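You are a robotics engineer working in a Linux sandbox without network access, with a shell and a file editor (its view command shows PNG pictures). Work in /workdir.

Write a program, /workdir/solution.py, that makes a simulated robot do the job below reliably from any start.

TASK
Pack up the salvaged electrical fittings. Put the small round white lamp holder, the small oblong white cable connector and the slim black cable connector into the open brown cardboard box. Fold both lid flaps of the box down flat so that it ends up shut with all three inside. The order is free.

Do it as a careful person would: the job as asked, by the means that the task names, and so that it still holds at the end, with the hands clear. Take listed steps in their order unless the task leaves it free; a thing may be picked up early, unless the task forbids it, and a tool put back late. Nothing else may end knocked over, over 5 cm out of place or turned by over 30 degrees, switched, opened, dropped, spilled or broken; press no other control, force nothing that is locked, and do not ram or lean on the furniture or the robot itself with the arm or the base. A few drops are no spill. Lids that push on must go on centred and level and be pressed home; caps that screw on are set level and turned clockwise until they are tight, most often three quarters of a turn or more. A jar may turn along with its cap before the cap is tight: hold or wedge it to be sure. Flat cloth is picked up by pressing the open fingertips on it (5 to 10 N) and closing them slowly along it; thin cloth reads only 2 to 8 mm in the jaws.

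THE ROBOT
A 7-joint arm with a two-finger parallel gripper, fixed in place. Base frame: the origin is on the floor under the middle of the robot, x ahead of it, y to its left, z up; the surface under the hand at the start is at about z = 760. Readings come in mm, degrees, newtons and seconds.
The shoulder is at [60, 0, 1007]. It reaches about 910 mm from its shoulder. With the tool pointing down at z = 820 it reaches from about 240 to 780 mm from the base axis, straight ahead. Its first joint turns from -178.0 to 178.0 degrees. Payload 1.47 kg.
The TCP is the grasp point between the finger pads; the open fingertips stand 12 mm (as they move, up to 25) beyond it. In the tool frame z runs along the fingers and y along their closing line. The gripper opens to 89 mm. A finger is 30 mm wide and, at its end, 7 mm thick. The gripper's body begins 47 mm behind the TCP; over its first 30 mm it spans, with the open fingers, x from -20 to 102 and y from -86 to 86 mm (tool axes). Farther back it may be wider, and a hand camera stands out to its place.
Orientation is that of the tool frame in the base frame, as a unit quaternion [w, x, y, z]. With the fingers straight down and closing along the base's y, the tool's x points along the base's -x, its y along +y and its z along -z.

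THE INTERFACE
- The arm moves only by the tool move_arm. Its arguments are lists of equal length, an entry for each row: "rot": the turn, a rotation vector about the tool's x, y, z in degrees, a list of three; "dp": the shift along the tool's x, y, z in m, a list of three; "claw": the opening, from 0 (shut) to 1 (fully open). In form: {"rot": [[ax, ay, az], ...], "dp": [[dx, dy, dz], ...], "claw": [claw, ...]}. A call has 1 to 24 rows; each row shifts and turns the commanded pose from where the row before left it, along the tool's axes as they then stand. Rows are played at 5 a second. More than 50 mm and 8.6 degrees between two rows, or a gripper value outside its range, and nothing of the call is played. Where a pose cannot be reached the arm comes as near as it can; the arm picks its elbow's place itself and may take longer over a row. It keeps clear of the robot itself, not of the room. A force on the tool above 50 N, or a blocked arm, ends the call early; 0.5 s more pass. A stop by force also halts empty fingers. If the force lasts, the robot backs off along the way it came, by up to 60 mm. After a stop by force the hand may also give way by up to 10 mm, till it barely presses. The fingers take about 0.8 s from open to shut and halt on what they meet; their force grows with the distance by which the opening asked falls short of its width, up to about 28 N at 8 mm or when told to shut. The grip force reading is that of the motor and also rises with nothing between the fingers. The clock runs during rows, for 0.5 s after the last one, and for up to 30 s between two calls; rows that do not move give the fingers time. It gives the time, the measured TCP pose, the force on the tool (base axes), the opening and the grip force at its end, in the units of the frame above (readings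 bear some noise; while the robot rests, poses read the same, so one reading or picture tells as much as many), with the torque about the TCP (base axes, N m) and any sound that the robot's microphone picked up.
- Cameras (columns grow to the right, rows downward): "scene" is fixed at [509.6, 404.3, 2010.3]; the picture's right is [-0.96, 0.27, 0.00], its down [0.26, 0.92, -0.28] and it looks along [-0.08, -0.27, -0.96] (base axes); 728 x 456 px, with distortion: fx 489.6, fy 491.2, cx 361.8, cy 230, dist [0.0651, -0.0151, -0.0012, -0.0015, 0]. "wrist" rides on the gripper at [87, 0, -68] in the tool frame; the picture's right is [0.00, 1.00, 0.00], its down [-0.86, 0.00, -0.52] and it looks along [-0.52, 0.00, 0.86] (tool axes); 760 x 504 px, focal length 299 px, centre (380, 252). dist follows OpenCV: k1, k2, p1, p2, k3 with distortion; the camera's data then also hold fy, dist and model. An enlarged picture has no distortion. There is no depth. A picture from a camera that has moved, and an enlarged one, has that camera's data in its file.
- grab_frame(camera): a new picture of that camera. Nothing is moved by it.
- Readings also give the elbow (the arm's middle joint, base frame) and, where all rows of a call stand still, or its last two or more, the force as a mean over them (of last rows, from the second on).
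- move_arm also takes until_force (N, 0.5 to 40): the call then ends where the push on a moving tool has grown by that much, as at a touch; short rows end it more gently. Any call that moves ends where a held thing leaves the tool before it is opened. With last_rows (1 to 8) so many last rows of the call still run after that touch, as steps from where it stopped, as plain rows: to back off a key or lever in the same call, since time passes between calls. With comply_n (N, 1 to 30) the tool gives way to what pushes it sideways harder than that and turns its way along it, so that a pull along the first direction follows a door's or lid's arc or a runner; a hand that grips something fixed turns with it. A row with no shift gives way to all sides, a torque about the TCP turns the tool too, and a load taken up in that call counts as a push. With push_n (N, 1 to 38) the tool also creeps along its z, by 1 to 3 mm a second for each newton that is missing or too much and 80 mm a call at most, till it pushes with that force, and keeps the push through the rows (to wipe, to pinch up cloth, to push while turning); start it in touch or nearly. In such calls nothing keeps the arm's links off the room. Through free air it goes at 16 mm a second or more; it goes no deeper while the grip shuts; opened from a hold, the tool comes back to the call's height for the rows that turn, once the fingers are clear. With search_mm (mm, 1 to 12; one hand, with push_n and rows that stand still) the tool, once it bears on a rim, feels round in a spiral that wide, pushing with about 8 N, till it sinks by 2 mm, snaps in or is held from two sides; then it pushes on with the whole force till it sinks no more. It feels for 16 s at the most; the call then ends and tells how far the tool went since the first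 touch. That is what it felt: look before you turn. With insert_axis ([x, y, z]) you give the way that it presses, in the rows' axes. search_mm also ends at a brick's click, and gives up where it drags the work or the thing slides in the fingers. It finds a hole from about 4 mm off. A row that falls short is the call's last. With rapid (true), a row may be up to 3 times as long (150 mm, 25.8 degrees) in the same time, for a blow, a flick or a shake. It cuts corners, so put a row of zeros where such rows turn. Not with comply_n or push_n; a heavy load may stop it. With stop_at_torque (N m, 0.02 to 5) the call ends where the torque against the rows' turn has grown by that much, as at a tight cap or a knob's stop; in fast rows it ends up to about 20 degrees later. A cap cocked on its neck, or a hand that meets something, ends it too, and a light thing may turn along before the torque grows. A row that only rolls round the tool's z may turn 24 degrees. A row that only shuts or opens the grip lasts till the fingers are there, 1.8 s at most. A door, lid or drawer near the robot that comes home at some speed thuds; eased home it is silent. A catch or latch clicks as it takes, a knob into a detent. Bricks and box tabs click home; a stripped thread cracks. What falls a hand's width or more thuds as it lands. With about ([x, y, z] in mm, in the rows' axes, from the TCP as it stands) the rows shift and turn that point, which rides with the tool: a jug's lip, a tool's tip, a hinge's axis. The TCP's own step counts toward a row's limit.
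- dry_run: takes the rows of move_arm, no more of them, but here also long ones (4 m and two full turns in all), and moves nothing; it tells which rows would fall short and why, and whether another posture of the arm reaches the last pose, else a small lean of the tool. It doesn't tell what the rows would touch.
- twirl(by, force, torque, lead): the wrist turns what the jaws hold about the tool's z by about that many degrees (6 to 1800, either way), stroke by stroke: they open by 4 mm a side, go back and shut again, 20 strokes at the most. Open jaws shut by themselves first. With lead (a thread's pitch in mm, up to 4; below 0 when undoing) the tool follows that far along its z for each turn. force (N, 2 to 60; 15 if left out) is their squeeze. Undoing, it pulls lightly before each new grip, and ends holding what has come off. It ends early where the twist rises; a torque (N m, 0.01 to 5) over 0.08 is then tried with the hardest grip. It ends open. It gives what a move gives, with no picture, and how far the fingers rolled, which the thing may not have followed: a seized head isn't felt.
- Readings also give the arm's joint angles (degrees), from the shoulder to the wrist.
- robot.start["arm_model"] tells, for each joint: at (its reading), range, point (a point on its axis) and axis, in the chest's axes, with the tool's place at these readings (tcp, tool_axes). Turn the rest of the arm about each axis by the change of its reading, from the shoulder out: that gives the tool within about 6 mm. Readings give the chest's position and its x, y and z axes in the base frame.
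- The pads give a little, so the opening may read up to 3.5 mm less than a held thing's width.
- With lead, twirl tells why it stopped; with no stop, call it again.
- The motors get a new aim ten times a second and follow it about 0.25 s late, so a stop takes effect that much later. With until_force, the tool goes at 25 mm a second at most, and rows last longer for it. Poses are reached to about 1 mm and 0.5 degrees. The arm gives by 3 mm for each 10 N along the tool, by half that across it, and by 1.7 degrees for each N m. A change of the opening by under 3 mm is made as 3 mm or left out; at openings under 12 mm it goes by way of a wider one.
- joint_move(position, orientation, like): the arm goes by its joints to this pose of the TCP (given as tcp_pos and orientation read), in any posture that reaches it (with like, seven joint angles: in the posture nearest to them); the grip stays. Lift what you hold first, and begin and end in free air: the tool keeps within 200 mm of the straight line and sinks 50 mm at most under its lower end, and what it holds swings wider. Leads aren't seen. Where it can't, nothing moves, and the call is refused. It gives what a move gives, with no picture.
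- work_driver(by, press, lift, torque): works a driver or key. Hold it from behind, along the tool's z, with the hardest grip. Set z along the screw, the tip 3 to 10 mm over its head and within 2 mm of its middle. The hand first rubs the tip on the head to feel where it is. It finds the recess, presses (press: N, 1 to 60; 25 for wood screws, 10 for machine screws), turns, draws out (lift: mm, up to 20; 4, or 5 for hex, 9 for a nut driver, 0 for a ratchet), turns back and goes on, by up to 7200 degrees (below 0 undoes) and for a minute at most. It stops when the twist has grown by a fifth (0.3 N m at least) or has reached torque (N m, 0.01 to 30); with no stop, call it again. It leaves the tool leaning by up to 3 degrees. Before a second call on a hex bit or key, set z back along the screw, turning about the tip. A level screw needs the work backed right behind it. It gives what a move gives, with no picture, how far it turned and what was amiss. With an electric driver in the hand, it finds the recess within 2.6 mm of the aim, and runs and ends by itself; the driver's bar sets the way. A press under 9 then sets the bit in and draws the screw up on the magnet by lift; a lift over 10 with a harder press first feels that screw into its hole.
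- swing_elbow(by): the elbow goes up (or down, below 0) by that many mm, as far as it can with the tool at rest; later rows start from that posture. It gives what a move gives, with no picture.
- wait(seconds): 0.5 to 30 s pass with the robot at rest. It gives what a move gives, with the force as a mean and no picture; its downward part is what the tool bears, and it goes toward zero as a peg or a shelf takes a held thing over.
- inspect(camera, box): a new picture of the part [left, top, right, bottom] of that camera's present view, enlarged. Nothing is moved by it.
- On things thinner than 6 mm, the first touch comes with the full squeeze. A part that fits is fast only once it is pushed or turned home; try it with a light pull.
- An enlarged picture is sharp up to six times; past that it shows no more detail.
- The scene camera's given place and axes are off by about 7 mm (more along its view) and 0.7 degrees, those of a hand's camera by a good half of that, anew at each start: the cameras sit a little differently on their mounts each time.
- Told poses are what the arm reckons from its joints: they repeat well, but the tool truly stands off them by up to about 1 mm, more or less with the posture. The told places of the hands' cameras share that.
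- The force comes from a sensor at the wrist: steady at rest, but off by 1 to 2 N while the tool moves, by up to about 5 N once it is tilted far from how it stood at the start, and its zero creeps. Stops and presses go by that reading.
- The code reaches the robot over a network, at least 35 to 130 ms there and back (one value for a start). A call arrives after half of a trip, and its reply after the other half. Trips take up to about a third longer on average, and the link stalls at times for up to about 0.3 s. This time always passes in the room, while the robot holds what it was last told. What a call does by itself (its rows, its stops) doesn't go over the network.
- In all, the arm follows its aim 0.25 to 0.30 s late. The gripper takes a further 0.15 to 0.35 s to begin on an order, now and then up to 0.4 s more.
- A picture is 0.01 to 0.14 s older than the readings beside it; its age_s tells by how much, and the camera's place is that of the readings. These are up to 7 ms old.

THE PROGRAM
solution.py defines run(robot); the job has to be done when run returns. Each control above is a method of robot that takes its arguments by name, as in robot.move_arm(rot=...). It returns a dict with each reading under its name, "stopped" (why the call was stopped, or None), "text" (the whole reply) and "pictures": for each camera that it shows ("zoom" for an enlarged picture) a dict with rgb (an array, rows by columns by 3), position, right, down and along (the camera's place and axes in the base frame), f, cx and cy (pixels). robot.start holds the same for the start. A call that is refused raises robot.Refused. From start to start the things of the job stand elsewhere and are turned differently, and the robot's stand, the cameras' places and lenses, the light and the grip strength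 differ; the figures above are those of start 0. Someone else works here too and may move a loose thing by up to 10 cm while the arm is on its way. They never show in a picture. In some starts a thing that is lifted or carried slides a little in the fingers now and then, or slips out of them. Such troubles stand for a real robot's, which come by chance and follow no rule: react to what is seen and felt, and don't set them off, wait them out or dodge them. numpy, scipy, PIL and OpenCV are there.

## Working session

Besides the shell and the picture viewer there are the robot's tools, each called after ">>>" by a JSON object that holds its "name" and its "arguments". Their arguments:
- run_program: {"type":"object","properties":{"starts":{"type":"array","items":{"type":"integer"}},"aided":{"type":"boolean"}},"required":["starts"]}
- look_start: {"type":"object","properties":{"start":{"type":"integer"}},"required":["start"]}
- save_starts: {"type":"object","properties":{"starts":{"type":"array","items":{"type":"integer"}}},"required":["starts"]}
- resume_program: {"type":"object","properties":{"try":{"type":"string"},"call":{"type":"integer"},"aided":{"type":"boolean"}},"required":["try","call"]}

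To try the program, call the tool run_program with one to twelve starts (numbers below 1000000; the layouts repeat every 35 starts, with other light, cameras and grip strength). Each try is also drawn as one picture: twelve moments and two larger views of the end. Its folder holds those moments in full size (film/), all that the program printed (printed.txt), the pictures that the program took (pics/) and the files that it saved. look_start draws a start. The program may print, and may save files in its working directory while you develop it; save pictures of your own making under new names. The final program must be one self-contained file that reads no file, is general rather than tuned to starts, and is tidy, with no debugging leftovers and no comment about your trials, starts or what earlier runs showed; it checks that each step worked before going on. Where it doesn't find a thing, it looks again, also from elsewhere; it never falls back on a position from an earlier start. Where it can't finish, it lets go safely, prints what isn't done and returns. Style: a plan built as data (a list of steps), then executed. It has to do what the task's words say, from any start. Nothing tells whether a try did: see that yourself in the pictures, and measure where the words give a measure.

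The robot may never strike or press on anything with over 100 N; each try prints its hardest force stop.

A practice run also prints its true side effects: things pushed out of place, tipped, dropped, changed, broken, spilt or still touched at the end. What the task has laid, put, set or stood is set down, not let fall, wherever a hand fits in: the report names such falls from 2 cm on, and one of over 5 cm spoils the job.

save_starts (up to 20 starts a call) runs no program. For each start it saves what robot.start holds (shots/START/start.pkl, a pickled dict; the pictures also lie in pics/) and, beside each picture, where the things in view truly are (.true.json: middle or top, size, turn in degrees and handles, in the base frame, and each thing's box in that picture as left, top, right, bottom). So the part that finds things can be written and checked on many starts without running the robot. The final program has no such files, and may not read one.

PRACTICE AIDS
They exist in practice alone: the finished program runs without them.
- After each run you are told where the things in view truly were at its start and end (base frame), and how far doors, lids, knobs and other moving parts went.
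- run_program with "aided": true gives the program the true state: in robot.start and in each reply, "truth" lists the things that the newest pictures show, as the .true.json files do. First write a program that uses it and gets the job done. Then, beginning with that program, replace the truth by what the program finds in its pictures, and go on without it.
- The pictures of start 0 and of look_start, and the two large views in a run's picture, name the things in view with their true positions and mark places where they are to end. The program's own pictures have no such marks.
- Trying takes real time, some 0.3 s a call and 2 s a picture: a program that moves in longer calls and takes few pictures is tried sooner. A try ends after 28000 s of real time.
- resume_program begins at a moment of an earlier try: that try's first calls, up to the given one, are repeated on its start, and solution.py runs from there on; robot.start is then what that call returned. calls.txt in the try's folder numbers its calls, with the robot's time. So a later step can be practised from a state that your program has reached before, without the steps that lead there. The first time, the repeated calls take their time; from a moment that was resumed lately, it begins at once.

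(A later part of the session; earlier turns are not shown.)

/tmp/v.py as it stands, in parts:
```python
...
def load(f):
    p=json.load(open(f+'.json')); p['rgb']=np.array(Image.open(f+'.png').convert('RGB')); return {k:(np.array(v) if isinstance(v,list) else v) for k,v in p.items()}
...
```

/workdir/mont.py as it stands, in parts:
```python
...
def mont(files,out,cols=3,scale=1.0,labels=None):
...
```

```bash
cd /workdir; ls; ls src dev runs; cat src/1_geometry.py
```

```text
dev
mont.py
pics
runs
shots
solution.py
src
start0
viz
dev:
cal.py
det.py
lib0.py
lib1.py
st.py

runs:
003_start0
004_start3
005_start3
006_start3
007_start3
008_start1
008_start13
008_start15
008_start18
008_start6

src:
1_geometry.py
2_vision.py
"""Pack three electrical fittings into a cardboard box and fold its flaps shut.

Lengths are in mm and angles in degrees, in the robot's base frame. A pose is
[x, y, z, yaw, lean_x, lean_y]: the TCP, the heading of the hand's camera side, and how far
the fingers lean from straight down toward x and y.
"""
from dataclasses import dataclass, field
from itertools import combinations, product

import cv2
import numpy as np
from scipy import ndimage, optimize
from scipy.spatial import distance
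from scipy.spatial.transform import Rotation

BENCH = 760.0
UP = np.array([0.0, 0.0, 1.0])


class Setback(Exception):
    """A step did not work out; it may be tried again."""


# ---------------------------------------------------------------- the arm's geometry

SHOULDER = np.array([60.0, 0.0, 1007.0])
UPPER_ARM, FOREARM, FOREARM_BEND = 297.7, 351.2, 12.7
WRIST_BACK, WRIST_UP = 76.0, 247.0
LONGEST_SPAN = 634.0
ROLL_RANGE = 155.0
FULL_OPENING = 89.0
LENS = np.array([87.0, 0.0, -68.0])

# Rounded blocks: middle, half size, rounding.
HAND_BLOCKS = [
    (0, 0, -70, 29, 52, 28, 8),       # body, lower
    (0, 0, -125, 37, 52, 28, 20),     # body, upper
    (-44, 0, -100, 12, 17, 20, 1),    # box on its back
    (91, 0, -81, 17, 14, 18, 6),      # camera
    (58, 0, -103, 26, 5, 20, 5),      # camera's stalk
    (0, 0, -163, 11, 52, 11, 5),      # plug
    (0, 0, -210, 39, 39, 80, 39),     # flange
]
WRIST_BLOCKS = [(0, 0, 0, 41, 74, 41, 30), (35, 0, 15, 45, 50, 45, 45)]
FOREARM_BLOCKS = [(-100, 14, 0, 110, 60, 43, 30), (-260, 0, 0, 90, 45, 45, 45)]


def heading(angle):
    return np.array([np.cos(np.radians(angle)), np.sin(np.radians(angle))])


def wrap(angle, about=0.0):
    return about + (angle - about + 180) % 360 - 180


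def unit(vector):
    return vector / max(np.linalg.norm(vector), 1e-9)


def bearing(point):
    return np.degrees(np.arctan2(point[1] - SHOULDER[1], point[0] - SHOULDER[0]))


def tilt(lean):
    return Rotation.from_rotvec([lean[1], -lean[0], 0.0], degrees=True).as_matrix()


def axes(pose):
    c, s = heading(pose[3])
    return tilt(pose[4:]) @ np.array([[c, s, 0], [s, -c, 0], [0, 0, -1.0]])


def at_height(pose, z):
    return np.r_[pose[:2], z, pose[3:]]


def tip_length(opening):
    """How far the fingertips stand beyond the TCP; they swing forward as they shut."""
    return np.sqrt(55.0 ** 2 - (opening / 2 - 9) ** 2) - 30


def finger_blocks(opening):
    tip, half = tip_length(opening), opening / 2
    side = [(half + 3.5, tip - 10, 16, 3.5, 10, 1),
            (half + 7, tip - 29, 16, 7, 21, 2),
            (half + 20, tip - 55, 12, 14, 13, 10),
            (40 + 0.38 * opening, -42 - 0.27 * opening, 8, 14, 20, 7)]
    return [(0, sign * y, *rest) for sign in (1, -1) for y, *rest in side]


def wrist_frames(pose):
    """The wrist's place, its axes and the forearm's axes, with the elbow up."""
    along = axes(pose)[:, 2]
    foot = pose[:3] - WRIST_UP * along
    forearm = unit(np.r_[heading(bearing(foot)), -0.5])
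    for _ in range(2):
        out = unit(forearm - (forearm @ along) * along)
        wrist = foot - WRIST_BACK * out
        line = wrist - SHOULDER
        span = np.linalg.norm(line)
        corner = np.arccos(min(1.0, (span ** 2 + FOREARM ** 2 - UPPER_ARM ** 2) / (2 * span * FOREARM)))
        slope = np.degrees(np.arcsin(line[2] / span) - corner) - FOREARM_BEND
        level, rise = heading(max(slope, -60.0))
        forearm = np.r_[level * heading(bearing(wrist)), rise]
    side = np.cross(along, out)
    return wrist, np.c_[out, side, along], np.c_[forearm, side, np.cross(forearm, side)]


def in_reach(pose):
    return np.linalg.norm(wrist_frames(pose)[0] - SHOULDER) <= LONGEST_SPAN


def lean_to_reach(pose):
    """The pose with the least added outward lean that brings it within reach."""
    outward = np.r_[0, 0, 0, 0, heading(bearing(pose))]
    for lean in range(60):
        if in_reach(pose + lean * outward):
            break
    return pose + lean * outward


def view_pose(lens, yaw, lean):
    """The pose that puts the hand's camera at a given place."""
    pose = np.r_[0, 0, 0, yaw, lean * heading(yaw)]
    pose[:3] = np.asarray(lens) - axes(pose) @ LENS
    return pose


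def block_distance(points, blocks):
    """Signed distance from each point to the nearest of some rounded blocks."""
    blocks = np.asarray(blocks, np.float32)
    excess = np.abs(points.astype(np.float32)[:, None] - blocks[:, :3]) - blocks[:, 3:6] + blocks[:, 6:]
    outside = np.linalg.norm(np.maximum(excess, 0), axis=2)
    return (outside + np.minimum(excess.max(2), 0) - blocks[:, 6]).min(1)


def clearance(pose, opening, obstacles):
    """The least gap between obstacle points and the hand, wrist or forearm."""
    wrist, wrist_axes, forearm_axes = wrist_frames(pose)
    groups = [(pose[:3], axes(pose), HAND_BLOCKS + finger_blocks(opening)),
              (wrist, wrist_axes, WRIST_BLOCKS), (wrist, forearm_axes, FOREARM_BLOCKS)]
    gap = 30.0
    for origin, frame, blocks in groups:
        table = np.asarray(blocks)
        local = (obstacles - origin) @ frame
        near = ((local > (table[:, :3] - table[:, 3:6]).min(0) - gap)
                & (local < (table[:, :3] + table[:, 3:6]).max(0) + gap)).all(1)
        if near.any():
            gap = min(gap, float(block_distance(local[near], table).min()))
    return gap


# ---------------------------------------------------------------- the box

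BOX_LENGTH, BOX_WIDTH, BOX_WALL = 252.0, 190.0, 4.0
FLOOR, RIM, HINGE = BENCH + BOX_WALL, BENCH + 218, BENCH + 220
FLAP_LENGTH = 92.0
LEFT, RIGHT = 1, -1


@dataclass
class Box:
    """Its own x runs along the hinges, away from the robot; a shut flap stands at 0 degrees."""
    x: float
    y: float
    yaw: float
    flaps: dict

    def to_base(self, points):
        c, s = heading(self.yaw)
        return np.asarray(points, float) @ np.array([[c, s, 0], [-s, c, 0], [0, 0, 1]]) + [self.x, self.y, 0]

    def to_own(self, points):
        c, s = heading(self.yaw)
        return (np.asarray(points, float) - [self.x, self.y, 0]) @ np.array([[c, -s, 0], [s, c, 0], [0, 0, 1]])

    def pose(self, own):
        """A pose given in the box's own frame, in the base frame."""
        lean = own[4] * heading(self.yaw) + own[5] * heading(self.yaw + 90)
        return np.r_[self.to_base(own[:3]), own[3] + self.yaw, lean]

    def covers(self, point, margin=0.0):
        return bool((np.abs(self.to_own(point)[:2]) < np.array([BOX_LENGTH, BOX_WIDTH]) / 2 + margin).all())

    def surface(self):
        """Points on the walls and flaps."""
        a, b = (BOX_LENGTH - BOX_WALL) / 2, (BOX_WIDTH - BOX_WALL) / 2
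        xs, ys, zs = np.linspace(-a, a, 32), np.linspace(-b, b, 24), np.linspace(BENCH, RIM - 2, 28)
        points = list(product(xs, (-b, b), zs)) + list(product((-a, a), ys, zs))
        for side, angle in self.flaps.items():
            points += [flap_point(side, angle, r, x) for r in np.linspace(0, FLAP_LENGTH, 12) for x in xs]
        return self.to_base(points)


def flap_point(side, angle, radius, x, off=0.0):
    """A point of a flap, or one that stands off its outer face, in the box's own frame."""
    c, s = heading(angle)
    return np.array([x, side * (BOX_WIDTH / 2 - radius * c + off * s), HINGE + radius * s + off * c])
```

```bash
cd /workdir; cat src/2_vision.py
```

```text
# ---------------------------------------------------------------- pictures

CLEAR_ROWS = 296                       # the fingers fill the hand camera's picture below this row
ZOOM_BOX = [157, 0, 603, CLEAR_ROWS]


@dataclass
class Window:
    """A level rectangle of the room, sampled as a picture with x across and y down."""
    low: np.ndarray
    high: np.ndarray
    step: float

    @classmethod
    def around(cls, point, reach, step):
        return cls(np.asarray(point[:2]) - reach, np.asarray(point[:2]) + reach, step)

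    @property
    def size(self):
        return tuple(int(n) + 1 for n in np.subtract(self.high, self.low) / self.step)

    def place(self, column, row):
        return self.low + self.step * np.array([column, row])


class View:
    """A hand-camera picture, its told place corrected by the error of the camera's mount."""

    def __init__(self, picture, mount, rows=None):
        self.rgb = np.ascontiguousarray(picture["rgb"][:rows])
        self.f = picture["f"]
        self.centre = np.array([picture["cx"], picture["cy"]]) - 0.5
        self.told_eye = np.array(picture["position"], float)
        self.told_axes = np.array([picture["right"], picture["down"], picture["along"]], float).T
        self.remount(mount)

    def remount(self, mount):
        self.eye = self.told_eye + self.told_axes @ mount[:3]
        self.axes = self.told_axes @ Rotation.from_rotvec(mount[3:], degrees=True).as_matrix()

    def pixels(self, points):
        local = (points - self.eye) @ self.axes
        return self.centre + self.f * local[..., :2] / np.maximum(local[..., 2:], 1.0)

    def points(self, pixels, z):
        rays = np.insert((pixels - self.centre) / self.f, 2, 1.0, axis=-1) @ self.axes.T
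        return self.eye + rays * ((z - self.eye[2]) / rays[..., 2])[..., None]

    def from_above(self, window, z):
        """The picture laid out on the level plane at z, and where it has anything to show."""
        lens = np.array([[self.f, 0, self.centre[0]], [0, self.f, self.centre[1]], [0, 0, 1]])
        plane = np.c_[[window.step, 0, 0], [0, window.step, 0], np.r_[window.low, z] - self.eye]
        warp = dict(M=lens @ self.axes.T @ plane, dsize=window.size, flags=cv2.INTER_LINEAR | cv2.WARP_INVERSE_MAP)
        fill = np.median(self.rgb[::4, ::4], axis=(0, 1)).tolist()
        seen = cv2.warpPerspective(np.full(self.rgb.shape[:2], 255, np.uint8), **warp) == 255
        return cv2.warpPerspective(self.rgb, borderValue=fill, **warp), seen


WORK_AREA = Window(np.array([230.0, -420.0]), np.array([860.0, 760.0]), 1.5)


def ramp(value, low, high):
    return np.clip((value - low) / (high - low), 0, 1)


def grey(rgb):
    return cv2.cvtColor(rgb, cv2.COLOR_RGB2GRAY)


def fit_mount(views):
    """The mount error at which the bench's grain falls on the same spots in all views."""
    sift = cv2.SIFT_create(contrastThreshold=0.01)
    marks = []
    for view in views:
        rgb, seen = view.from_above(WORK_AREA, BENCH)
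        keys, codes = sift.detectAndCompute(grey(rgb), cv2.erode(seen.astype(np.uint8), np.ones((9, 9))))
        if len(keys) > 1:
            spots = np.array([np.r_[WORK_AREA.place(*key.pt), BENCH] for key in keys])
            marks.append((view, spots, view.pixels(spots), codes))
    pairs = []
    for (a, a_spots, a_pixels, a_codes), (b, b_spots, b_pixels, b_codes) in combinations(marks, 2):
        near = (distance.cdist(a_spots, b_spots) < 40).astype(np.uint8)
        matches = [m[0] for m in cv2.BFMatcher().knnMatch(a_codes, b_codes, 2, near)
                   if len(m) == 2 and m[0].distance < 0.7 * m[1].distance]
        if matches:
            pairs.append((a, a_pixels[[m.queryIdx for m in matches]], b, b_pixels[[m.trainIdx for m in matches]]))
    if not pairs:
        raise Setback("the survey pictures have nothing in common")

    def misfit(mount):
        for view in views:
            view.remount(mount)
        return np.concatenate([a.points(p, BENCH) - b.points(q, BENCH) for a, p, b, q in pairs])[:, :2]

    mount, limit = np.zeros(6), np.array([20, 20, 20, 2.5, 2.5, 2.5])
    for scale in (4.0, 1.5, 0.6):
        mount = optimize.least_squares(lambda m: misfit(m).ravel(), mount, loss="cauchy", f_scale=scale,
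                                       bounds=(-limit, limit)).x
    if (np.linalg.norm(misfit(mount), axis=1) < 1.5).sum() < 100:
        raise Setback("the survey pictures do not agree")
    return mount


def relief(main, others):
    """Points on the surfaces in the main view, by matching the views level by level."""
    def local_mean(image):
        return cv2.GaussianBlur(image, (0, 0), 2.4)

    def grain(view):
        image = cv2.GaussianBlur(np.log(grey(view.rgb).astype(np.float32) + 25), (0, 0), 0.8)
        image -= cv2.GaussianBlur(image, (0, 0), 3)
        return image / np.sqrt(local_mean(image * image) + 0.006 ** 2)

    own, grains = grain(main), [grain(view) for view in others]
    rows, columns = own.shape
    corners = np.float32([[0, 0], [columns, 0], [columns, rows], [0, rows]])
    above = main.eye[2] - BENCH
    levels = main.eye[2] - 1 / np.linspace(1 / (above + 14), 1 / (above - 215), 80)
    match = np.zeros((len(levels), rows, columns), np.float32)
    for (k, z), (view, image) in product(enumerate(levels), zip(others, grains)):
        warp = cv2.getPerspectiveTransform(corners, np.float32(view.pixels(main.points(corners, z))))
        laid = cv2.warpPerspective(image, warp, (columns, rows), flags=cv2.INTER_LINEAR | cv2.WARP_INVERSE_MAP)
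        match[k] += local_mean(own * laid) / len(others)
    best = match.argmax(0).clip(1, len(levels) - 2)
    below, peak, over = (np.take_along_axis(match, best[None] + k, 0)[0] for k in (-1, 0, 1))
    between = np.clip((over - below) / np.maximum(4 * peak - 2 * below - 2 * over, 1e-4), -0.5, 0.5)
    heights = np.interp(best + between, np.arange(len(levels)), levels)
    for k in range(-4, 5):
        np.put_along_axis(match, np.clip(best[None] + k, 0, len(levels) - 1), -1, 0)
    sure = np.where((peak > 0.55) & (peak - match.max(0) > 0.12), best, -1).astype(np.int16)
    cv2.filterSpeckles(sure, -1, 60, 1)
    row, column = np.nonzero(sure >= 0)
    return main.points(np.c_[column, row], heights[row, column])


def thinned(points, cell=4.0):
    """One point for each cell of a grid that holds several."""
    _, index, count = np.unique(np.round(points / cell), axis=0, return_index=True, return_counts=True)
    return points[index[count >= 3]]


# ---------------------------------------------------------------- finding the box

def cardboard_middle(view):
    """The middle of the largest patch that is more orange than the wood about it."""
    window = Window(WORK_AREA.low, WORK_AREA.high + [100, 0], 5.0)
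    rgb, seen = view.from_above(window, RIM)
    red, green, blue = np.log(rgb.astype(np.float32) + 6).transpose(2, 0, 1)
    warmth = green - blue - np.median((green - blue)[seen])
    card = ramp(warmth, 0.08, 0.25) * (red - green < 2 * (green - blue)) * seen
    share = cv2.GaussianBlur(card.astype(np.float32), (0, 0), 70 / window.step)
    if share.max() < 0.3:
        raise Setback("no cardboard in sight")
    return window.place(*cv2.minMaxLoc(share)[3])


def rim_edges():
    a, b = (BOX_LENGTH - BOX_WALL) / 2, BOX_WIDTH / 2 - 1
    corners = np.array([[-a, -b, RIM], [a, -b, RIM], [a, b, RIM], [-a, b, RIM]])
    return np.stack([corners, np.roll(corners, 1, axis=0)], axis=1)


def flap_edges(side, angle):
    a = BOX_LENGTH / 2 - 1
    corners = np.array([flap_point(side, angle, r, x) for r, x in
                        ((0, -a), (FLAP_LENGTH, -a), (FLAP_LENGTH, a), (0, a))])
    return np.stack([corners[:-1], corners[1:]], axis=1)


class EdgeMap:
    """Tells how well straight edges of the room coincide with edges in a view."""

    def __init__(self, view, blur):
        self.view = view
        image = cv2.GaussianBlur(np.log(view.rgb.astype(np.float32) + 15).mean(2), (0, 0), 0.8)
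        gx, gy = (cv2.Sobel(image, cv2.CV_32F, *order) / 8 for order in ((1, 0), (0, 1)))
        weight = 1 / (gx * gx + gy * gy + 0.04 ** 2)
        self.tensor = [cv2.GaussianBlur(weight * part, (0, 0), blur) for part in (gx * gx, 2 * gx * gy, gy * gy)]

    def support(self, edges):
        ends = self.view.pixels(edges)
        start, run = ends[..., :1, :], ends[..., 1:, :] - ends[..., :1, :]
        column, row = np.moveaxis(start + run * np.linspace(0.04, 0.96, 16)[:, None], -1, 0)
        c, s = np.moveaxis(run / (np.linalg.norm(run, axis=-1, keepdims=True) + 1e-6), -1, 0)
        xx, xy, yy = (ndimage.map_coordinates(part, [row, column], order=1) for part in self.tensor)
        return ((yy - xx) * (c * c - s * s) - 2 * xy * c * s).mean((-1, -2))


def fit_box(view, near):
    """The box near a given place, with the angles of its flaps, from a view from above."""
    rough, fine = EdgeMap(view, 2.5), EdgeMap(view, 1.3)
    shifts = np.array([(x, y, 0) for x, y in product(range(-60, 61, 5), repeat=2)])
    trials = []
    for yaw in range(-90, 90, 3):
        support = rough.support(Box(*near[:2], yaw, {}).to_base(rim_edges()) + shifts[:, None, None])
        trials += [(support[k], *(near[:2] + shifts[k, :2]), yaw) for k in np.argsort(-support)[:6]]

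    def with_flaps(place, edge_map, step):
        box, total = Box(*place, {}), 0.0
        angles = np.arange(0, 151, step)
        for side in (LEFT, RIGHT):
            support = edge_map.support(box.to_base([flap_edges(side, angle) for angle in angles]))
            box.flaps[side] = float(angles[support.argmax()])
            total += support.max() / 4
        return total + edge_map.support(box.to_base(rim_edges())) / 2, box

    def misfit(v):
        box = Box(*v[:3], {})
        parts = (rim_edges(), rim_edges(), flap_edges(LEFT, v[3]), flap_edges(RIGHT, v[4]))
        return -np.mean([fine.support(box.to_base(edges)) for edges in parts])

    _, box = max((with_flaps(trial[1:], rough, 3) for trial in sorted(trials)[-20:]), key=lambda pair: pair[0])
    start = np.array([box.x, box.y, box.yaw, box.flaps[LEFT], box.flaps[RIGHT]])
    simplex = start + np.vstack([np.zeros(5), np.diag([3, 3, 1.5, 3, 3])])
    place = optimize.minimize(misfit, start, method="Nelder-Mead", options=dict(initial_simplex=simplex)).x[:3]
    support, box = with_flaps(place, fine, 1)
    box.support = support
    if support < 0.2:
        raise Setback("the box's edges are not to be seen")
    return box


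# ---------------------------------------------------------------- finding the fittings

@dataclass(frozen=True)
class Fitting:
    """Seen from above: parts as (tone, middle along the axis, length, width, rounding), body first."""
    name: str
    parts: tuple
    height: float

    @property
    def round(self):
        return self.parts[0][2] == self.parts[0][3]

    @property
    def width(self):
        return self.parts[0][3]

    @property
    def ends(self):
        return min(m - n / 2 for _, m, n, *_ in self.parts), max(m + n / 2 for _, m, n, *_ in self.parts)

    def distances(self, offsets, angle):
        """Signed distance to each part's outline, for level offsets from the body's middle."""
        flat = np.c_[offsets @ heading(angle), offsets @ heading(angle + 90), np.zeros(len(offsets))]
        return [block_distance(flat, [(m, 0, 0, n / 2, w / 2, 100, r)]) for _, m, n, w, r in self.parts]


LAMP_HOLDER = Fitting("white lamp holder", (("white", 0, 41, 41, 20.5),), 24)
WHITE_CONNECTOR = Fitting("white cable connector", (("white", 0, 50, 22, 3), ("white", 30, 16, 11, 1)), 18)
BLACK_CONNECTOR = Fitting("black cable connector", (("black", 0, 40, 18, 3), ("metal", 31, 22, 11, 1)), 14)


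@dataclass
class Sighting:
    score: float
    place: np.ndarray
    angle: float
    ground: float = BENCH


def tones(rgb, step):
    """How white, black, metallic and unlike wood each pixel is, against the bench about it."""
    small = cv2.resize(rgb, None, fx=step / 6, fy=step / 6, interpolation=cv2.INTER_AREA)
    bench = cv2.resize(cv2.medianBlur(small, 25), rgb.shape[1::-1])
    red, _, blue = (np.log(rgb + np.float32(20)) - np.log(bench + np.float32(20))).transpose(2, 0, 1)
    cool = blue - red
    return dict(white=ramp(blue, 0.08, 0.3) * ramp(cool, -0.02, 0.06),
                black=ramp(-red, 0.3, 0.75) * ramp(cool, 0.02, 0.12),
                metal=ramp(blue, -0.3, 0.1) * ramp(cool, 0.02, 0.1),
                other=ramp(cool, 0.03, 0.16))


def stencil(fitting, angle, step):
    """Weights for each tone that sum to 1 on the fitting, and its outline's two sides by sector."""
    n = int(52 / step)
    offsets = np.stack(np.meshgrid(*[np.arange(-n, n + 1) * step] * 2), axis=-1).reshape(-1, 2)
    parts = fitting.distances(offsets, angle)
    whole = np.min(parts, axis=0)

    def zone(distances, low, high):
        weights = ramp(distances - low, -step / 2, step / 2) * ramp(high - distances, -step / 2, step / 2)
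        return np.float32(weights / weights.sum()).reshape(2 * n + 1, -1)

    tone, margin = fitting.parts[0][0], zone(whole, 1, 9)
    if fitting.round:
        weights = {tone: 0.7 * (zone(whole, -4.5, 0) - margin), "other": 0.3 * (zone(whole, -99, 0) - margin)}
    else:
        weights = {tone: 0.7 * zone(parts[0], -99, 0) - 0.7 * margin, "other": -0.3 * margin}
        end_tone = fitting.parts[1][0]
        weights[end_tone] = weights.get(end_tone, 0) + 0.3 * zone(parts[1], -99, -1)
    along, across = offsets @ heading(angle) / fitting.parts[0][2], offsets @ heading(angle + 90) / fitting.width
    sector = np.round(np.arctan2(across, along) * 4 / np.pi).astype(int).reshape(2 * n + 1, -1) % 8
    return weights, sector, zone(np.maximum(parts[0], whole), -4.5, 0), margin


def response(maps, weights):
    return sum(cv2.filter2D(maps[tone], -1, kernel) for tone, kernel in weights.items())


def pinpoint(view, fitting, rough, reach=6.0):
    """The best match close to a rough sighting, marked down where its outline has gaps."""
    window = Window.around(rough.place, 90.0, 1.0)
    rgb, seen = view.from_above(window, rough.ground + fitting.height * (0.9 if fitting.round else 0.6))
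    maps = {tone: image * seen for tone, image in tones(rgb, window.step).items()}
    near = np.hypot(*np.ogrid[-90:91, -90:91]) <= reach
    matches = []
    for angle in [0.0] if fitting.round else rough.angle + np.arange(-12, 13, 3):
        _, peak, _, spot = cv2.minMaxLoc(response(maps, stencil(fitting, angle, 1.0)[0]), near.astype(np.uint8))
        matches.append((peak, angle, spot))
    peak, angle, (column, row) = max(matches)
    _, sector, inside, outside = stencil(fitting, angle, 1.0)
    patch = cv2.getRectSubPix(maps[fitting.parts[0][0]], sector.shape, (column, row))
    inner, outer = (np.bincount(sector.ravel(), (patch * zone).ravel()) / np.bincount(sector.ravel(), zone.ravel())
                    for zone in (inside, outside))
    outline = np.sort(inner - outer)[:3].mean()
    return Sighting((peak + outline) / 2, window.place(column, row), angle, rough.ground)


def sightings(view, fitting, window):
    """What might be the fitting in a part of a view, the likeliest first."""
    rgb, seen = view.from_above(window, BENCH + 0.7 * fitting.height)
    maps = {tone: image * seen for tone, image in tones(rgb, window.step).items()}
    angles = [0] if fitting.round else range(0, 360, 15)
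    match = np.array([response(maps, stencil(fitting, angle, window.step)[0]) for angle in angles])
    best = match.max(0) * cv2.erode(seen.astype(np.uint8), np.ones((15, 15)))
    rows, columns = np.nonzero((best == ndimage.maximum_filter(best, 25)) & (best > 0.25))
    peaks = sorted(zip(best[rows, columns], rows, columns), reverse=True)[:8]
    rough = [Sighting(peak, window.place(column, row), angles[match[:, row, column].argmax()])
             for peak, row, column in peaks]
    return sorted((pinpoint(view, fitting, each) for each in rough), key=lambda each: -each.score)
```

```bash
cd /workdir; cat dev/lib1.py; cat solution.py | tail -80; cat /tmp/t.py; cat mont.py
```

```text
import time, pickle
import numpy as np
from scipy.spatial.transform import Rotation
SHOULDER = np.array([60.0, 0.0, 1007.0])
LENS = np.array([87.0, 0.0, -68.0])

def axes(pose):
    c, s = np.cos(np.radians(pose[3])), np.sin(np.radians(pose[3]))
    tilt = Rotation.from_rotvec([pose[5], -pose[4], 0.0], degrees=True).as_matrix()
    return tilt @ np.array([[c, s, 0], [s, -c, 0], [0, 0, -1.0]])

def bearing(p):
    return np.degrees(np.arctan2(p[1] - SHOULDER[1], p[0] - SHOULDER[0]))

def heading(a):
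    return np.array([np.cos(np.radians(a)), np.sin(np.radians(a))])

def wrap(a):
    return (a + 180) % 360 - 180

def pose_of(r):
    w, x, y, z = r["orientation"]
    R = Rotation.from_quat([x, y, z, w]).as_matrix()
    lean = R[:2, 2] / max(np.hypot(*R[:2, 2]), 1e-9) * np.degrees(np.arccos(np.clip(-R[2, 2], -1, 1)))
    flat = Rotation.from_rotvec([lean[1], -lean[0], 0.0], degrees=True).as_matrix().T @ R
    near = bearing(r["tcp_pos"]) - r["joint angles"][6]
    return np.r_[r["tcp_pos"], near + wrap(np.degrees(np.arctan2(flat[1, 0], flat[0, 0])) - near), lean]

def view_pose(lens, yaw, lean):
    pose = np.r_[0, 0, 0, yaw, lean * heading(yaw)]
    pose[:3] = np.array(lens) - axes(pose) @ LENS
    return pose

class Arm:
    verbose = False
    def __init__(s, robot):
        s.robot = robot; s.r = robot.start; s.claw = 1.0; s.n = 0; s.truth = {}; s.log = []
        s.note(robot.start, "start")
    def note(s, r, what):
        if "tcp_pos" in r:
            s.r = r
            if s.verbose or r["stopped"]: print(s.n, what, r["t"], np.round(pose_of(r), 1).tolist(), "F", r["ft_force"], "w", r["gripper_width"], r["grasp_force"], "J", [round(j) for j in r["joint angles"]], (r["stopped"] or "")[:70])
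            extra = [k for k in r if k not in ("t", "tcp_pos", "ft_force", "torque", "gripper_width", "grasp_force", "joint angles", "stopped","pictures","text","orientation","elbow","chest position","chest axes","truth","arm_model","joints allow a turn about the tool's z of", "mean force")]
            if extra: print("    extra", {k: r[k] for k in extra})
        for t in r.get("truth") or []:
            if "centre" in t: s.truth[t["name"]] = t
        s.n += 1
        return r
    @property
    def pose(s): return pose_of(s.r)
    def go(s, way, step=45.0, turn=8.0, claw=None, **kw):
        if claw is not None: s.claw = claw
        rows = []; a = s.pose
        for b in way:
            b = np.array(b, float); d = b - a
            n = max(1, int(np.ceil(max(np.linalg.norm(d[:3]) / step, (abs(d[3]) + np.hypot(*d[4:])) / turn))))
            for k in range(n):
                p, q = a + d * k / n, a + d * (k + 1) / n
                R = axes(p)
                rows.append((Rotation.from_matrix(R.T @ axes(q)).as_rotvec(degrees=True).tolist(), (R.T @ (q - p)[:3] / 1000).tolist()))
            a = b
        for i in range(0, len(rows), 24):
            c = rows[i:i + 24]
            r = s.note(s.robot.move_arm(rot=[x[0] for x in c], dp=[x[1] for x in c], claw=[s.claw] * len(c), **kw), "move")
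            if r["stopped"]: break
        return r
    def grip(s, claw, n=1):
        s.claw = claw
        return s.note(s.robot.move_arm(rot=[[0, 0, 0]] * n, dp=[[0, 0, 0]] * n, claw=[claw] * n), "grip")
    def jm(s, pose, like=None):
        x, y, z, w = Rotation.from_matrix(axes(pose)).as_quat()
        return s.note(s.robot.joint_move(position=[float(v) for v in pose[:3]], orientation=[w, x, y, z], like=like or [bearing(pose), 0, 0, 90, 0, 100, 0]), "jm")
    def pic(s, tag, box=None, camera="wrist"):
        r = s.robot.inspect(camera=camera, box=box) if box else s.robot.grab_frame(camera=camera)
        s.note(r, "pic")
        p = list(r["pictures"].values())[0]
        s.log.append(dict(tag=tag, pic=p, pose=s.pose, width=s.r["gripper_width"], truth=dict(s.truth)))
        return p
NAMES = ("white lamp holder", "white cable connector", "black cable connector")

def pose_of(r):
    w, x, y, z = r["orientation"]
    R = Rotation.from_quat([x, y, z, w]).as_matrix()
    lean = R[:2, 2] / max(np.hypot(*R[:2, 2]), 1e-9) * np.degrees(np.arccos(np.clip(-R[2, 2], -1, 1)))
    flat = Rotation.from_rotvec([lean[1], -lean[0], 0.0], degrees=True).as_matrix().T @ R
    near = bearing(r["tcp_pos"]) - r["joint angles"][6]
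    return np.r_[r["tcp_pos"], near + wrap(np.degrees(np.arctan2(flat[1, 0], flat[0, 0])) - near), lean]

def view_pose(lens, yaw, lean):
    pose = np.r_[0, 0, 0, yaw, lean * heading(yaw)]
    pose[:3] = np.array(lens) - axes(pose) @ LENS
    return pose

class Arm:
    verbose = False
    def __init__(s, robot):
        s.robot = robot; s.r = robot.start; s.claw = 1.0; s.n = 0; s.truth = {}; s.log = []
        s.note(robot.start, "start")
    def note(s, r, what):
        if "tcp_pos" in r:
            s.r = r
            if s.verbose or r["stopped"]: print(s.n, what, r["t"], np.round(pose_of(r), 1).tolist(), "F", r["ft_force"], "w", r["gripper_width"], r["grasp_force"], "J", [round(j) for j in r["joint angles"]], (r["stopped"] or "")[:70])
            extra = [k for k in r if k not in ("t", "tcp_pos", "ft_force", "torque", "gripper_width", "grasp_force", "joint angles", "stopped","pictures","text","orientation","elbow","chest position","chest axes","truth","arm_model","joints allow a turn about the tool's z of", "mean force")]
            if extra: print("    extra", {k: r[k] for k in extra})
        for t in r.get("truth") or []:
            if "centre" in t: s.truth[t["name"]] = t
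        s.n += 1
        return r
    @property
    def pose(s): return pose_of(s.r)
    def go(s, way, step=45.0, turn=8.0, claw=None, **kw):
        if claw is not None: s.claw = claw
        rows = []; a = s.pose
        for b in way:
            b = np.array(b, float); d = b - a
            n = max(1, int(np.ceil(max(np.linalg.norm(d[:3]) / step, (abs(d[3]) + np.hypot(*d[4:])) / turn))))
            for k in range(n):
                p, q = a + d * k / n, a + d * (k + 1) / n
                R = axes(p)
                rows.append((Rotation.from_matrix(R.T @ axes(q)).as_rotvec(degrees=True).tolist(), (R.T @ (q - p)[:3] / 1000).tolist()))
            a = b
        for i in range(0, len(rows), 24):
            c = rows[i:i + 24]
            r = s.note(s.robot.move_arm(rot=[x[0] for x in c], dp=[x[1] for x in c], claw=[s.claw] * len(c), **kw), "move")
            if r["stopped"]: break
        return r
    def grip(s, claw, n=1):
        s.claw = claw
        return s.note(s.robot.move_arm(rot=[[0, 0, 0]] * n, dp=[[0, 0, 0]] * n, claw=[claw] * n), "grip")
    def jm(s, pose, like=None):
        x, y, z, w = Rotation.from_matrix(axes(pose)).as_quat()
        return s.note(s.robot.joint_move(position=[float(v) for v in pose[:3]], orientation=[w, x, y, z], like=like or [bearing(pose), 0, 0, 90, 0, 100, 0]), "jm")
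    def pic(s, tag, box=None, camera="wrist"):
        r = s.robot.inspect(camera=camera, box=box) if box else s.robot.grab_frame(camera=camera)
        s.note(r, "pic")
        p = list(r["pictures"].values())[0]
        s.log.append(dict(tag=tag, pic=p, pose=s.pose, width=s.r["gripper_width"], truth=dict(s.truth)))
        return p
NAMES = ("white lamp holder", "white cable connector", "black cable connector")

def run(robot):
    a = Arm(robot)
    T = a.truth
    b = (np.array(T["back box flap"]["pivot"]) + T["front box flap"]["pivot"]) / 2
    a.jm(view_pose([470, 0, 1330], 0, 25))
    a.pic("wide0")
    for k, (dx, dy, z, yaw, lean) in enumerate([(-170, 0, 1330, 0, 48), (0, 0, 1300, 0, 28)]):
        a.go([view_pose([b[0] + dx, b[1] + dy, z], yaw, lean)]); a.pic(f"box{k}")
    a.go([view_pose([470, 300, 1330], 0, 25)]); a.pic("wide1")
    for yaw in (100, -60):
        a.go([view_pose([430, 250, 1230], yaw, 8)]); a.pic(f"cal{yaw}")
    for i, n in enumerate(NAMES):
        c = np.array(T[n]["centre"])
        az = bearing(c); e = heading(az); s = heading(az + 90)
        o = SHOULDER[:2] + e * max(380, np.linalg.norm(c[:2] - SHOULDER[:2]) - 20)
        for k, d in enumerate([-50 * e - 50 * s, -50 * e + 50 * s, 0 * e]):
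            a.go([view_pose([*(o + d), 1230], az, 18)]); a.pic(f"scan{i}{k}", [152, 0, 608, 302])
    pickle.dump(a.log, open("log.pkl", "wb"))
    import sys
import pickle,glob,time,json
exec(open('src/1_geometry.py').read()+open('src/2_vision.py').read())
res={}
def cases():
    for f in sorted(glob.glob('runs/008_*/log.pkl')):
        L={l['tag']:l for l in pickle.load(open(f,'rb'))}
        t=time.time();m=fit_mount([View(L[k]['pic'],np.zeros(6),CLEAR_ROWS) for k in ('wide0','wide1','cal100','cal-60')]);t1=time.time()
        T=L['wide0']['truth'];c=cardboard_middle(View(L['wide0']['pic'],m,CLEAR_ROWS)); v=View(L['box0']['pic'],m,320);c2=cardboard_middle(v)
        b=fit_box(v,c2)
        print(f[9:16],np.round(m-pickle.load(open(f.replace('log','mount'),'rb')),1),np.array(T['back box flap']['pivot'][:2])-[0,95],c,c2,np.round([b.x,b.y,b.yaw,b.support],2),b.flaps,round(t1-t,1),round(time.time()-t1,1))
        for l in L.values():
            if l['tag'][:4]=='wide': yield f[14:16]+l['tag'],View(l['pic'],m,CLEAR_ROWS),l['truth']
            if l['tag'][:4]=='scan' and l['tag'][-1]=='2': yield f[14:16]+l['tag'],View(l['pic'],m),l['truth']
    for s in (0,1,2,5,8,9,12,20,25,33,34,35):
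        st=pickle.load(open(f'shots/{s}/start.pkl','rb')); T={t['name']:t for t in json.load(open(f'shots/{s}/pics/000_scene.true.json'))['things']}
        yield f'st{s}',View(st['pictures']['wrist'],np.zeros(6),CLEAR_ROWS),T
for tag,v,T in cases():
    for F in (LAMP_HOLDER,WHITE_CONNECTOR,BLACK_CONNECTOR):
        c=np.array(T[F.name]['centre']); u=v.pixels(c)
        if not(25<u[0]<735 and 25<u[1]<v.rgb.shape[0]-25): continue
        S=sightings(v,F,WORK_AREA)
        a=[s for s in S if np.linalg.norm(s.place-c[:2])<35]; o=[s for s in S if np.linalg.norm(s.place-c[:2])>=35]
        res.setdefault((F.name[:11],tag[2:6] if tag[:2]!='st' else 'st'),[]).append((a[0].score if a else 0,o[0].score if o else 0,tag,*(o[0].place if o else (0,0))))
for k,r in sorted(res.items()):
    a=np.array([x[:2] for x in r]); w=sorted(r,key=lambda x:x[0]-x[1])[:3]
    print(k,len(r),'true',np.round(np.percentile(a[:,0],[0,10,50]),2),'other',np.round(np.percentile(a[:,1],[50,90,100]),2),[(x[2],round(float(x[0]),2),round(float(x[1]),2),int(x[3]),int(x[4])) for x in w])
import sys
from PIL import Image, ImageDraw
def mont(files,out,cols=3,scale=1.0,labels=None):
    ims=[Image.open(f).convert('RGB') if isinstance(f,str) else Image.fromarray(f) for f in files]
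    w=int(max(i.width for i in ims)*scale);h=int(max(i.height for i in ims)*scale)
    rows=(len(ims)+cols-1)//cols
    M=Image.new('RGB',(w*cols,h*rows))
    for k,i in enumerate(ims):
        i=i.resize((int(i.width*scale),int(i.height*scale)),Image.LANCZOS)
        d=ImageDraw.Draw(i);t=str(labels[k] if labels else (files[k] if isinstance(files[k],str) else k));d.rectangle([0,0,6*len(t)+4,12],fill=(0,0,0));d.text((2,0),t,fill=(255,255,0))
        M.paste(i,((k%cols)*w,(k//cols)*h))
    M.save(out)
if __name__=='__main__':
    mont(sys.argv[4:],sys.argv[1],int(sys.argv[2]),float(sys.argv[3]))
```

View /workdir/start0/pics/000_scene.png

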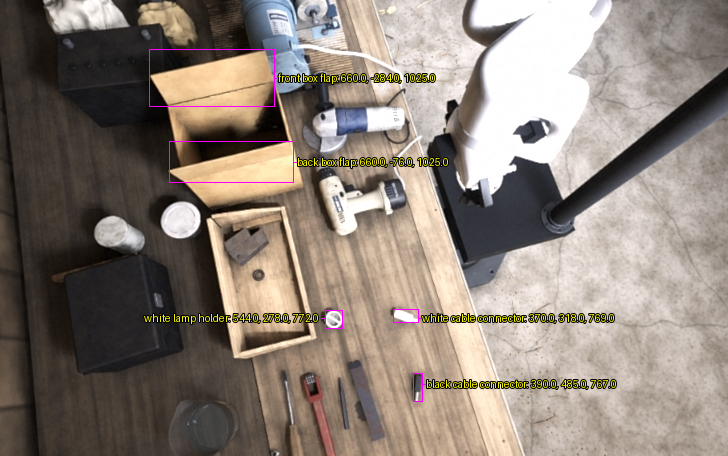

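```bash
cd /workdir; python3 - <<'E'
import pickle,json
L=pickle.load(open('runs/008_start1/log.pkl','rb'))
print([l['tag'] for l in L])
for n,t in L[-1]['truth'].items(): print(n,{k:v for k,v in t.items() if k not in('name','box')})
st=pickle.load(open('shots/0/start.pkl','rb'))
print({k:(v if k not in('pictures','text','arm_model') else '..') for k,v in st.items()})
from mont import mont
mont([l['pic']['rgb'] for l in L],'viz/log1.png',4,0.5,[l['tag'] for l in L])
E
```

```text
['wide0', 'box0', 'box1', 'wide1', 'cal100', 'cal-60', 'scan00', 'scan01', 'scan02', 'scan10', 'scan11', 'scan12', 'scan20', 'scan21', 'scan22']
white lamp holder {'centre': [533.0, 290.0, 772.0], 'size': [41.0, 41.0, 24.0], 'yaw': -153.0, 'tilt': 0, 'foot_top_z': [760.0, 784.0]}
white cable connector {'centre': [351.0, 450.0, 769.0], 'size': [22.0, 63.0, 18.0], 'yaw': -30.0, 'tilt': 0, 'foot_top_z': [760.0, 778.0]}
black cable connector {'centre': [498.0, 405.0, 767.0], 'size': [62.0, 18.0, 14.0], 'yaw': 55.0, 'tilt': 0, 'foot_top_z': [760.0, 774.0]}
back box flap {'centre': [660.0, -26.0, 1025.0], 'handles': [[660.0, -18.0, 1067.0]], 'moves': 'turns', 'axis': [-1.0, 0.0, 0.0], 'pivot': [660.0, -35.0, 980.0], 'now': 100.0, 'shut_open': [0.0, 150.0]}
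front box flap {'centre': [660.0, -234.0, 1025.0], 'handles': [[660.0, -242.0, 1067.0]], 'moves': 'turns', 'axis': [1.0, 0.0, 0.0], 'pivot': [660.0, -225.0, 980.0], 'now': 100.0, 'shut_open': [0.0, 150.0]}
drill direction switch {'centre': [445.0, 32.0, 809.0], 'handles': [[445.0, 32.0, 824.0]], 'moves': 'slides', 'axis': [0.0, 0.0, -1.0], 'now': 0.0, 'shut_open': [0.0, 5.0]}
spindle lock button {'centre': [439.0, -179.0, 844.0], 'moves': 'slides', 'axis': [0.0, 0.0, -1.0], 'now': -0.0, 'shut_open': [0.0, 3.0]}
drill trigger {'centre': [419.0, 16.0, 793.0], 'handles': [[419.0, 6.0, 793.0]], 'moves': 'slides', 'axis': [-0.08, 1.0, 0.0], 'now': -0.0, 'shut_open': [0.0, 8.0]}
angle grinder switch {'centre': [358.0, -130.0, 817.0], 'handles': [[358.0, -126.0, 817.0]], 'moves': 'slides', 'axis': [0.99, -0.14, 0.09], 'now': -0.0, 'shut_open': [0.0, 9.0]}
electric drill {'centre': [392.0, 50.0, 797.0], 'size': [149.0, 208.0, 74.0], 'yaw': -90.0, 'tilt': 0, 'foot_top_z': [760.0, 834.0]}
drill torque collar {'centre': [468.0, -37.0, 790.0], 'handles': [[468.0, -37.0, 790.0]], 'moves': 'turns', 'axis': [0.08, -1.0, 0.0], 'pivot': [468.0, -35.0, 790.0], 'now': 0.0, 'shut_open': [0.0, 120.0]}
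bench grinder switch {'centre': [441.0, -326.0, 888.0], 'handles': [[438.0, -326.0, 888.0]], 'moves': 'turns', 'axis': [0.96, 0.0, -0.28], 'pivot': [450.0, -326.0, 885.0], 'now': 0.0, 'shut_open': [0.0, 60.0]}
cardboard box {'centre': [660.0, -130.0, 869.0], 'size': [252.0, 190.0, 218.0], 'yaw': 0.0, 'tilt': 0, 'foot_top_z': [760.0, 978.0]}
angle grinder {'centre': [346.0, -217.0, 806.0], 'size': [210.0, 247.0, 91.0], 'yaw': -90.0, 'tilt': 0, 'foot_top_z': [760.0, 851.0]}
drill chuck {'centre': [471.0, -71.0, 790.0], 'moves': 'turns', 'axis': [0.08, -1.0, 0.0], 'pivot': [471.0, -75.0, 790.0], 'now': 0.0, 'shut_open': [0.0, 360.0]}
spare grinding disc {'centre': [720.0, -120.0, 767.0], 'size': [115.0, 109.0, 6.0], 'yaw': 27.0, 'tilt': 0, 'foot_top_z': [764.0, 770.0]}
wooden crate {'centre': [685.0, 188.0, 819.0], 'size': [344.0, 180.0, 118.0], 'yaw': -90.0, 'tilt': 0, 'foot_top_z': [760.0, 878.0]}
steel ring {'centre': [700.0, 170.0, 774.0], 'size': [35.0, 35.0, 11.0], 'yaw': -90.0, 'tilt': 0, 'foot_top_z': [768.0, 780.0]}
wooden batten {'centre': [673.0, 36.0, 781.0], 'size': [19.0, 125.0, 22.0], 'yaw': -90.0, 'tilt': 0, 'foot_top_z': [770.0, 792.0]}
notched steel block {'centre': [709.0, 93.0, 789.0], 'size': [88.0, 105.0, 37.0], 'yaw': -90.0, 'tilt': 0, 'foot_top_z': [770.0, 807.0]}
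burred flat bar {'centre': [515.0, 530.0, 764.0], 'size': [180.0, 30.0, 8.0], 'yaw': -86.0, 'tilt': 0, 'foot_top_z': [760.0, 768.0]}
blunt centre punch {'centre': [570.0, 521.0, 765.0], 'size': [117.0, 11.0, 11.0], 'yaw': -96.0, 'tilt': 0, 'foot_top_z': [760.0, 771.0]}
{'stopped': None, 'text': '..', 't': 0.0, 'tcp_pos': [279.2, 155.7, 1280.9], 'orientation': [-0.001, -0.001, 1.0, 0.001], 'ft_force': [0.0, 0.0, 0.0], 'torque': [0.0, 0.0, 0.0], 'gripper_width': 88.7, 'grasp_force': 0.1, 'joint angles': [56.1, -24.8, -11.6, 85.3, -5.4, 119.0, -137.2], 'elbow': [26.1, -69.2, 1295.2], 'chest position': [-0.1, 0.1, 1006.9], 'chest axes': [[1.0, -0.0002, 0.0], [0.0002, 1.0, 0.0], [0.0, 0.0, 1.0]], 'pictures': '..', 'arm_model': '..'}
```

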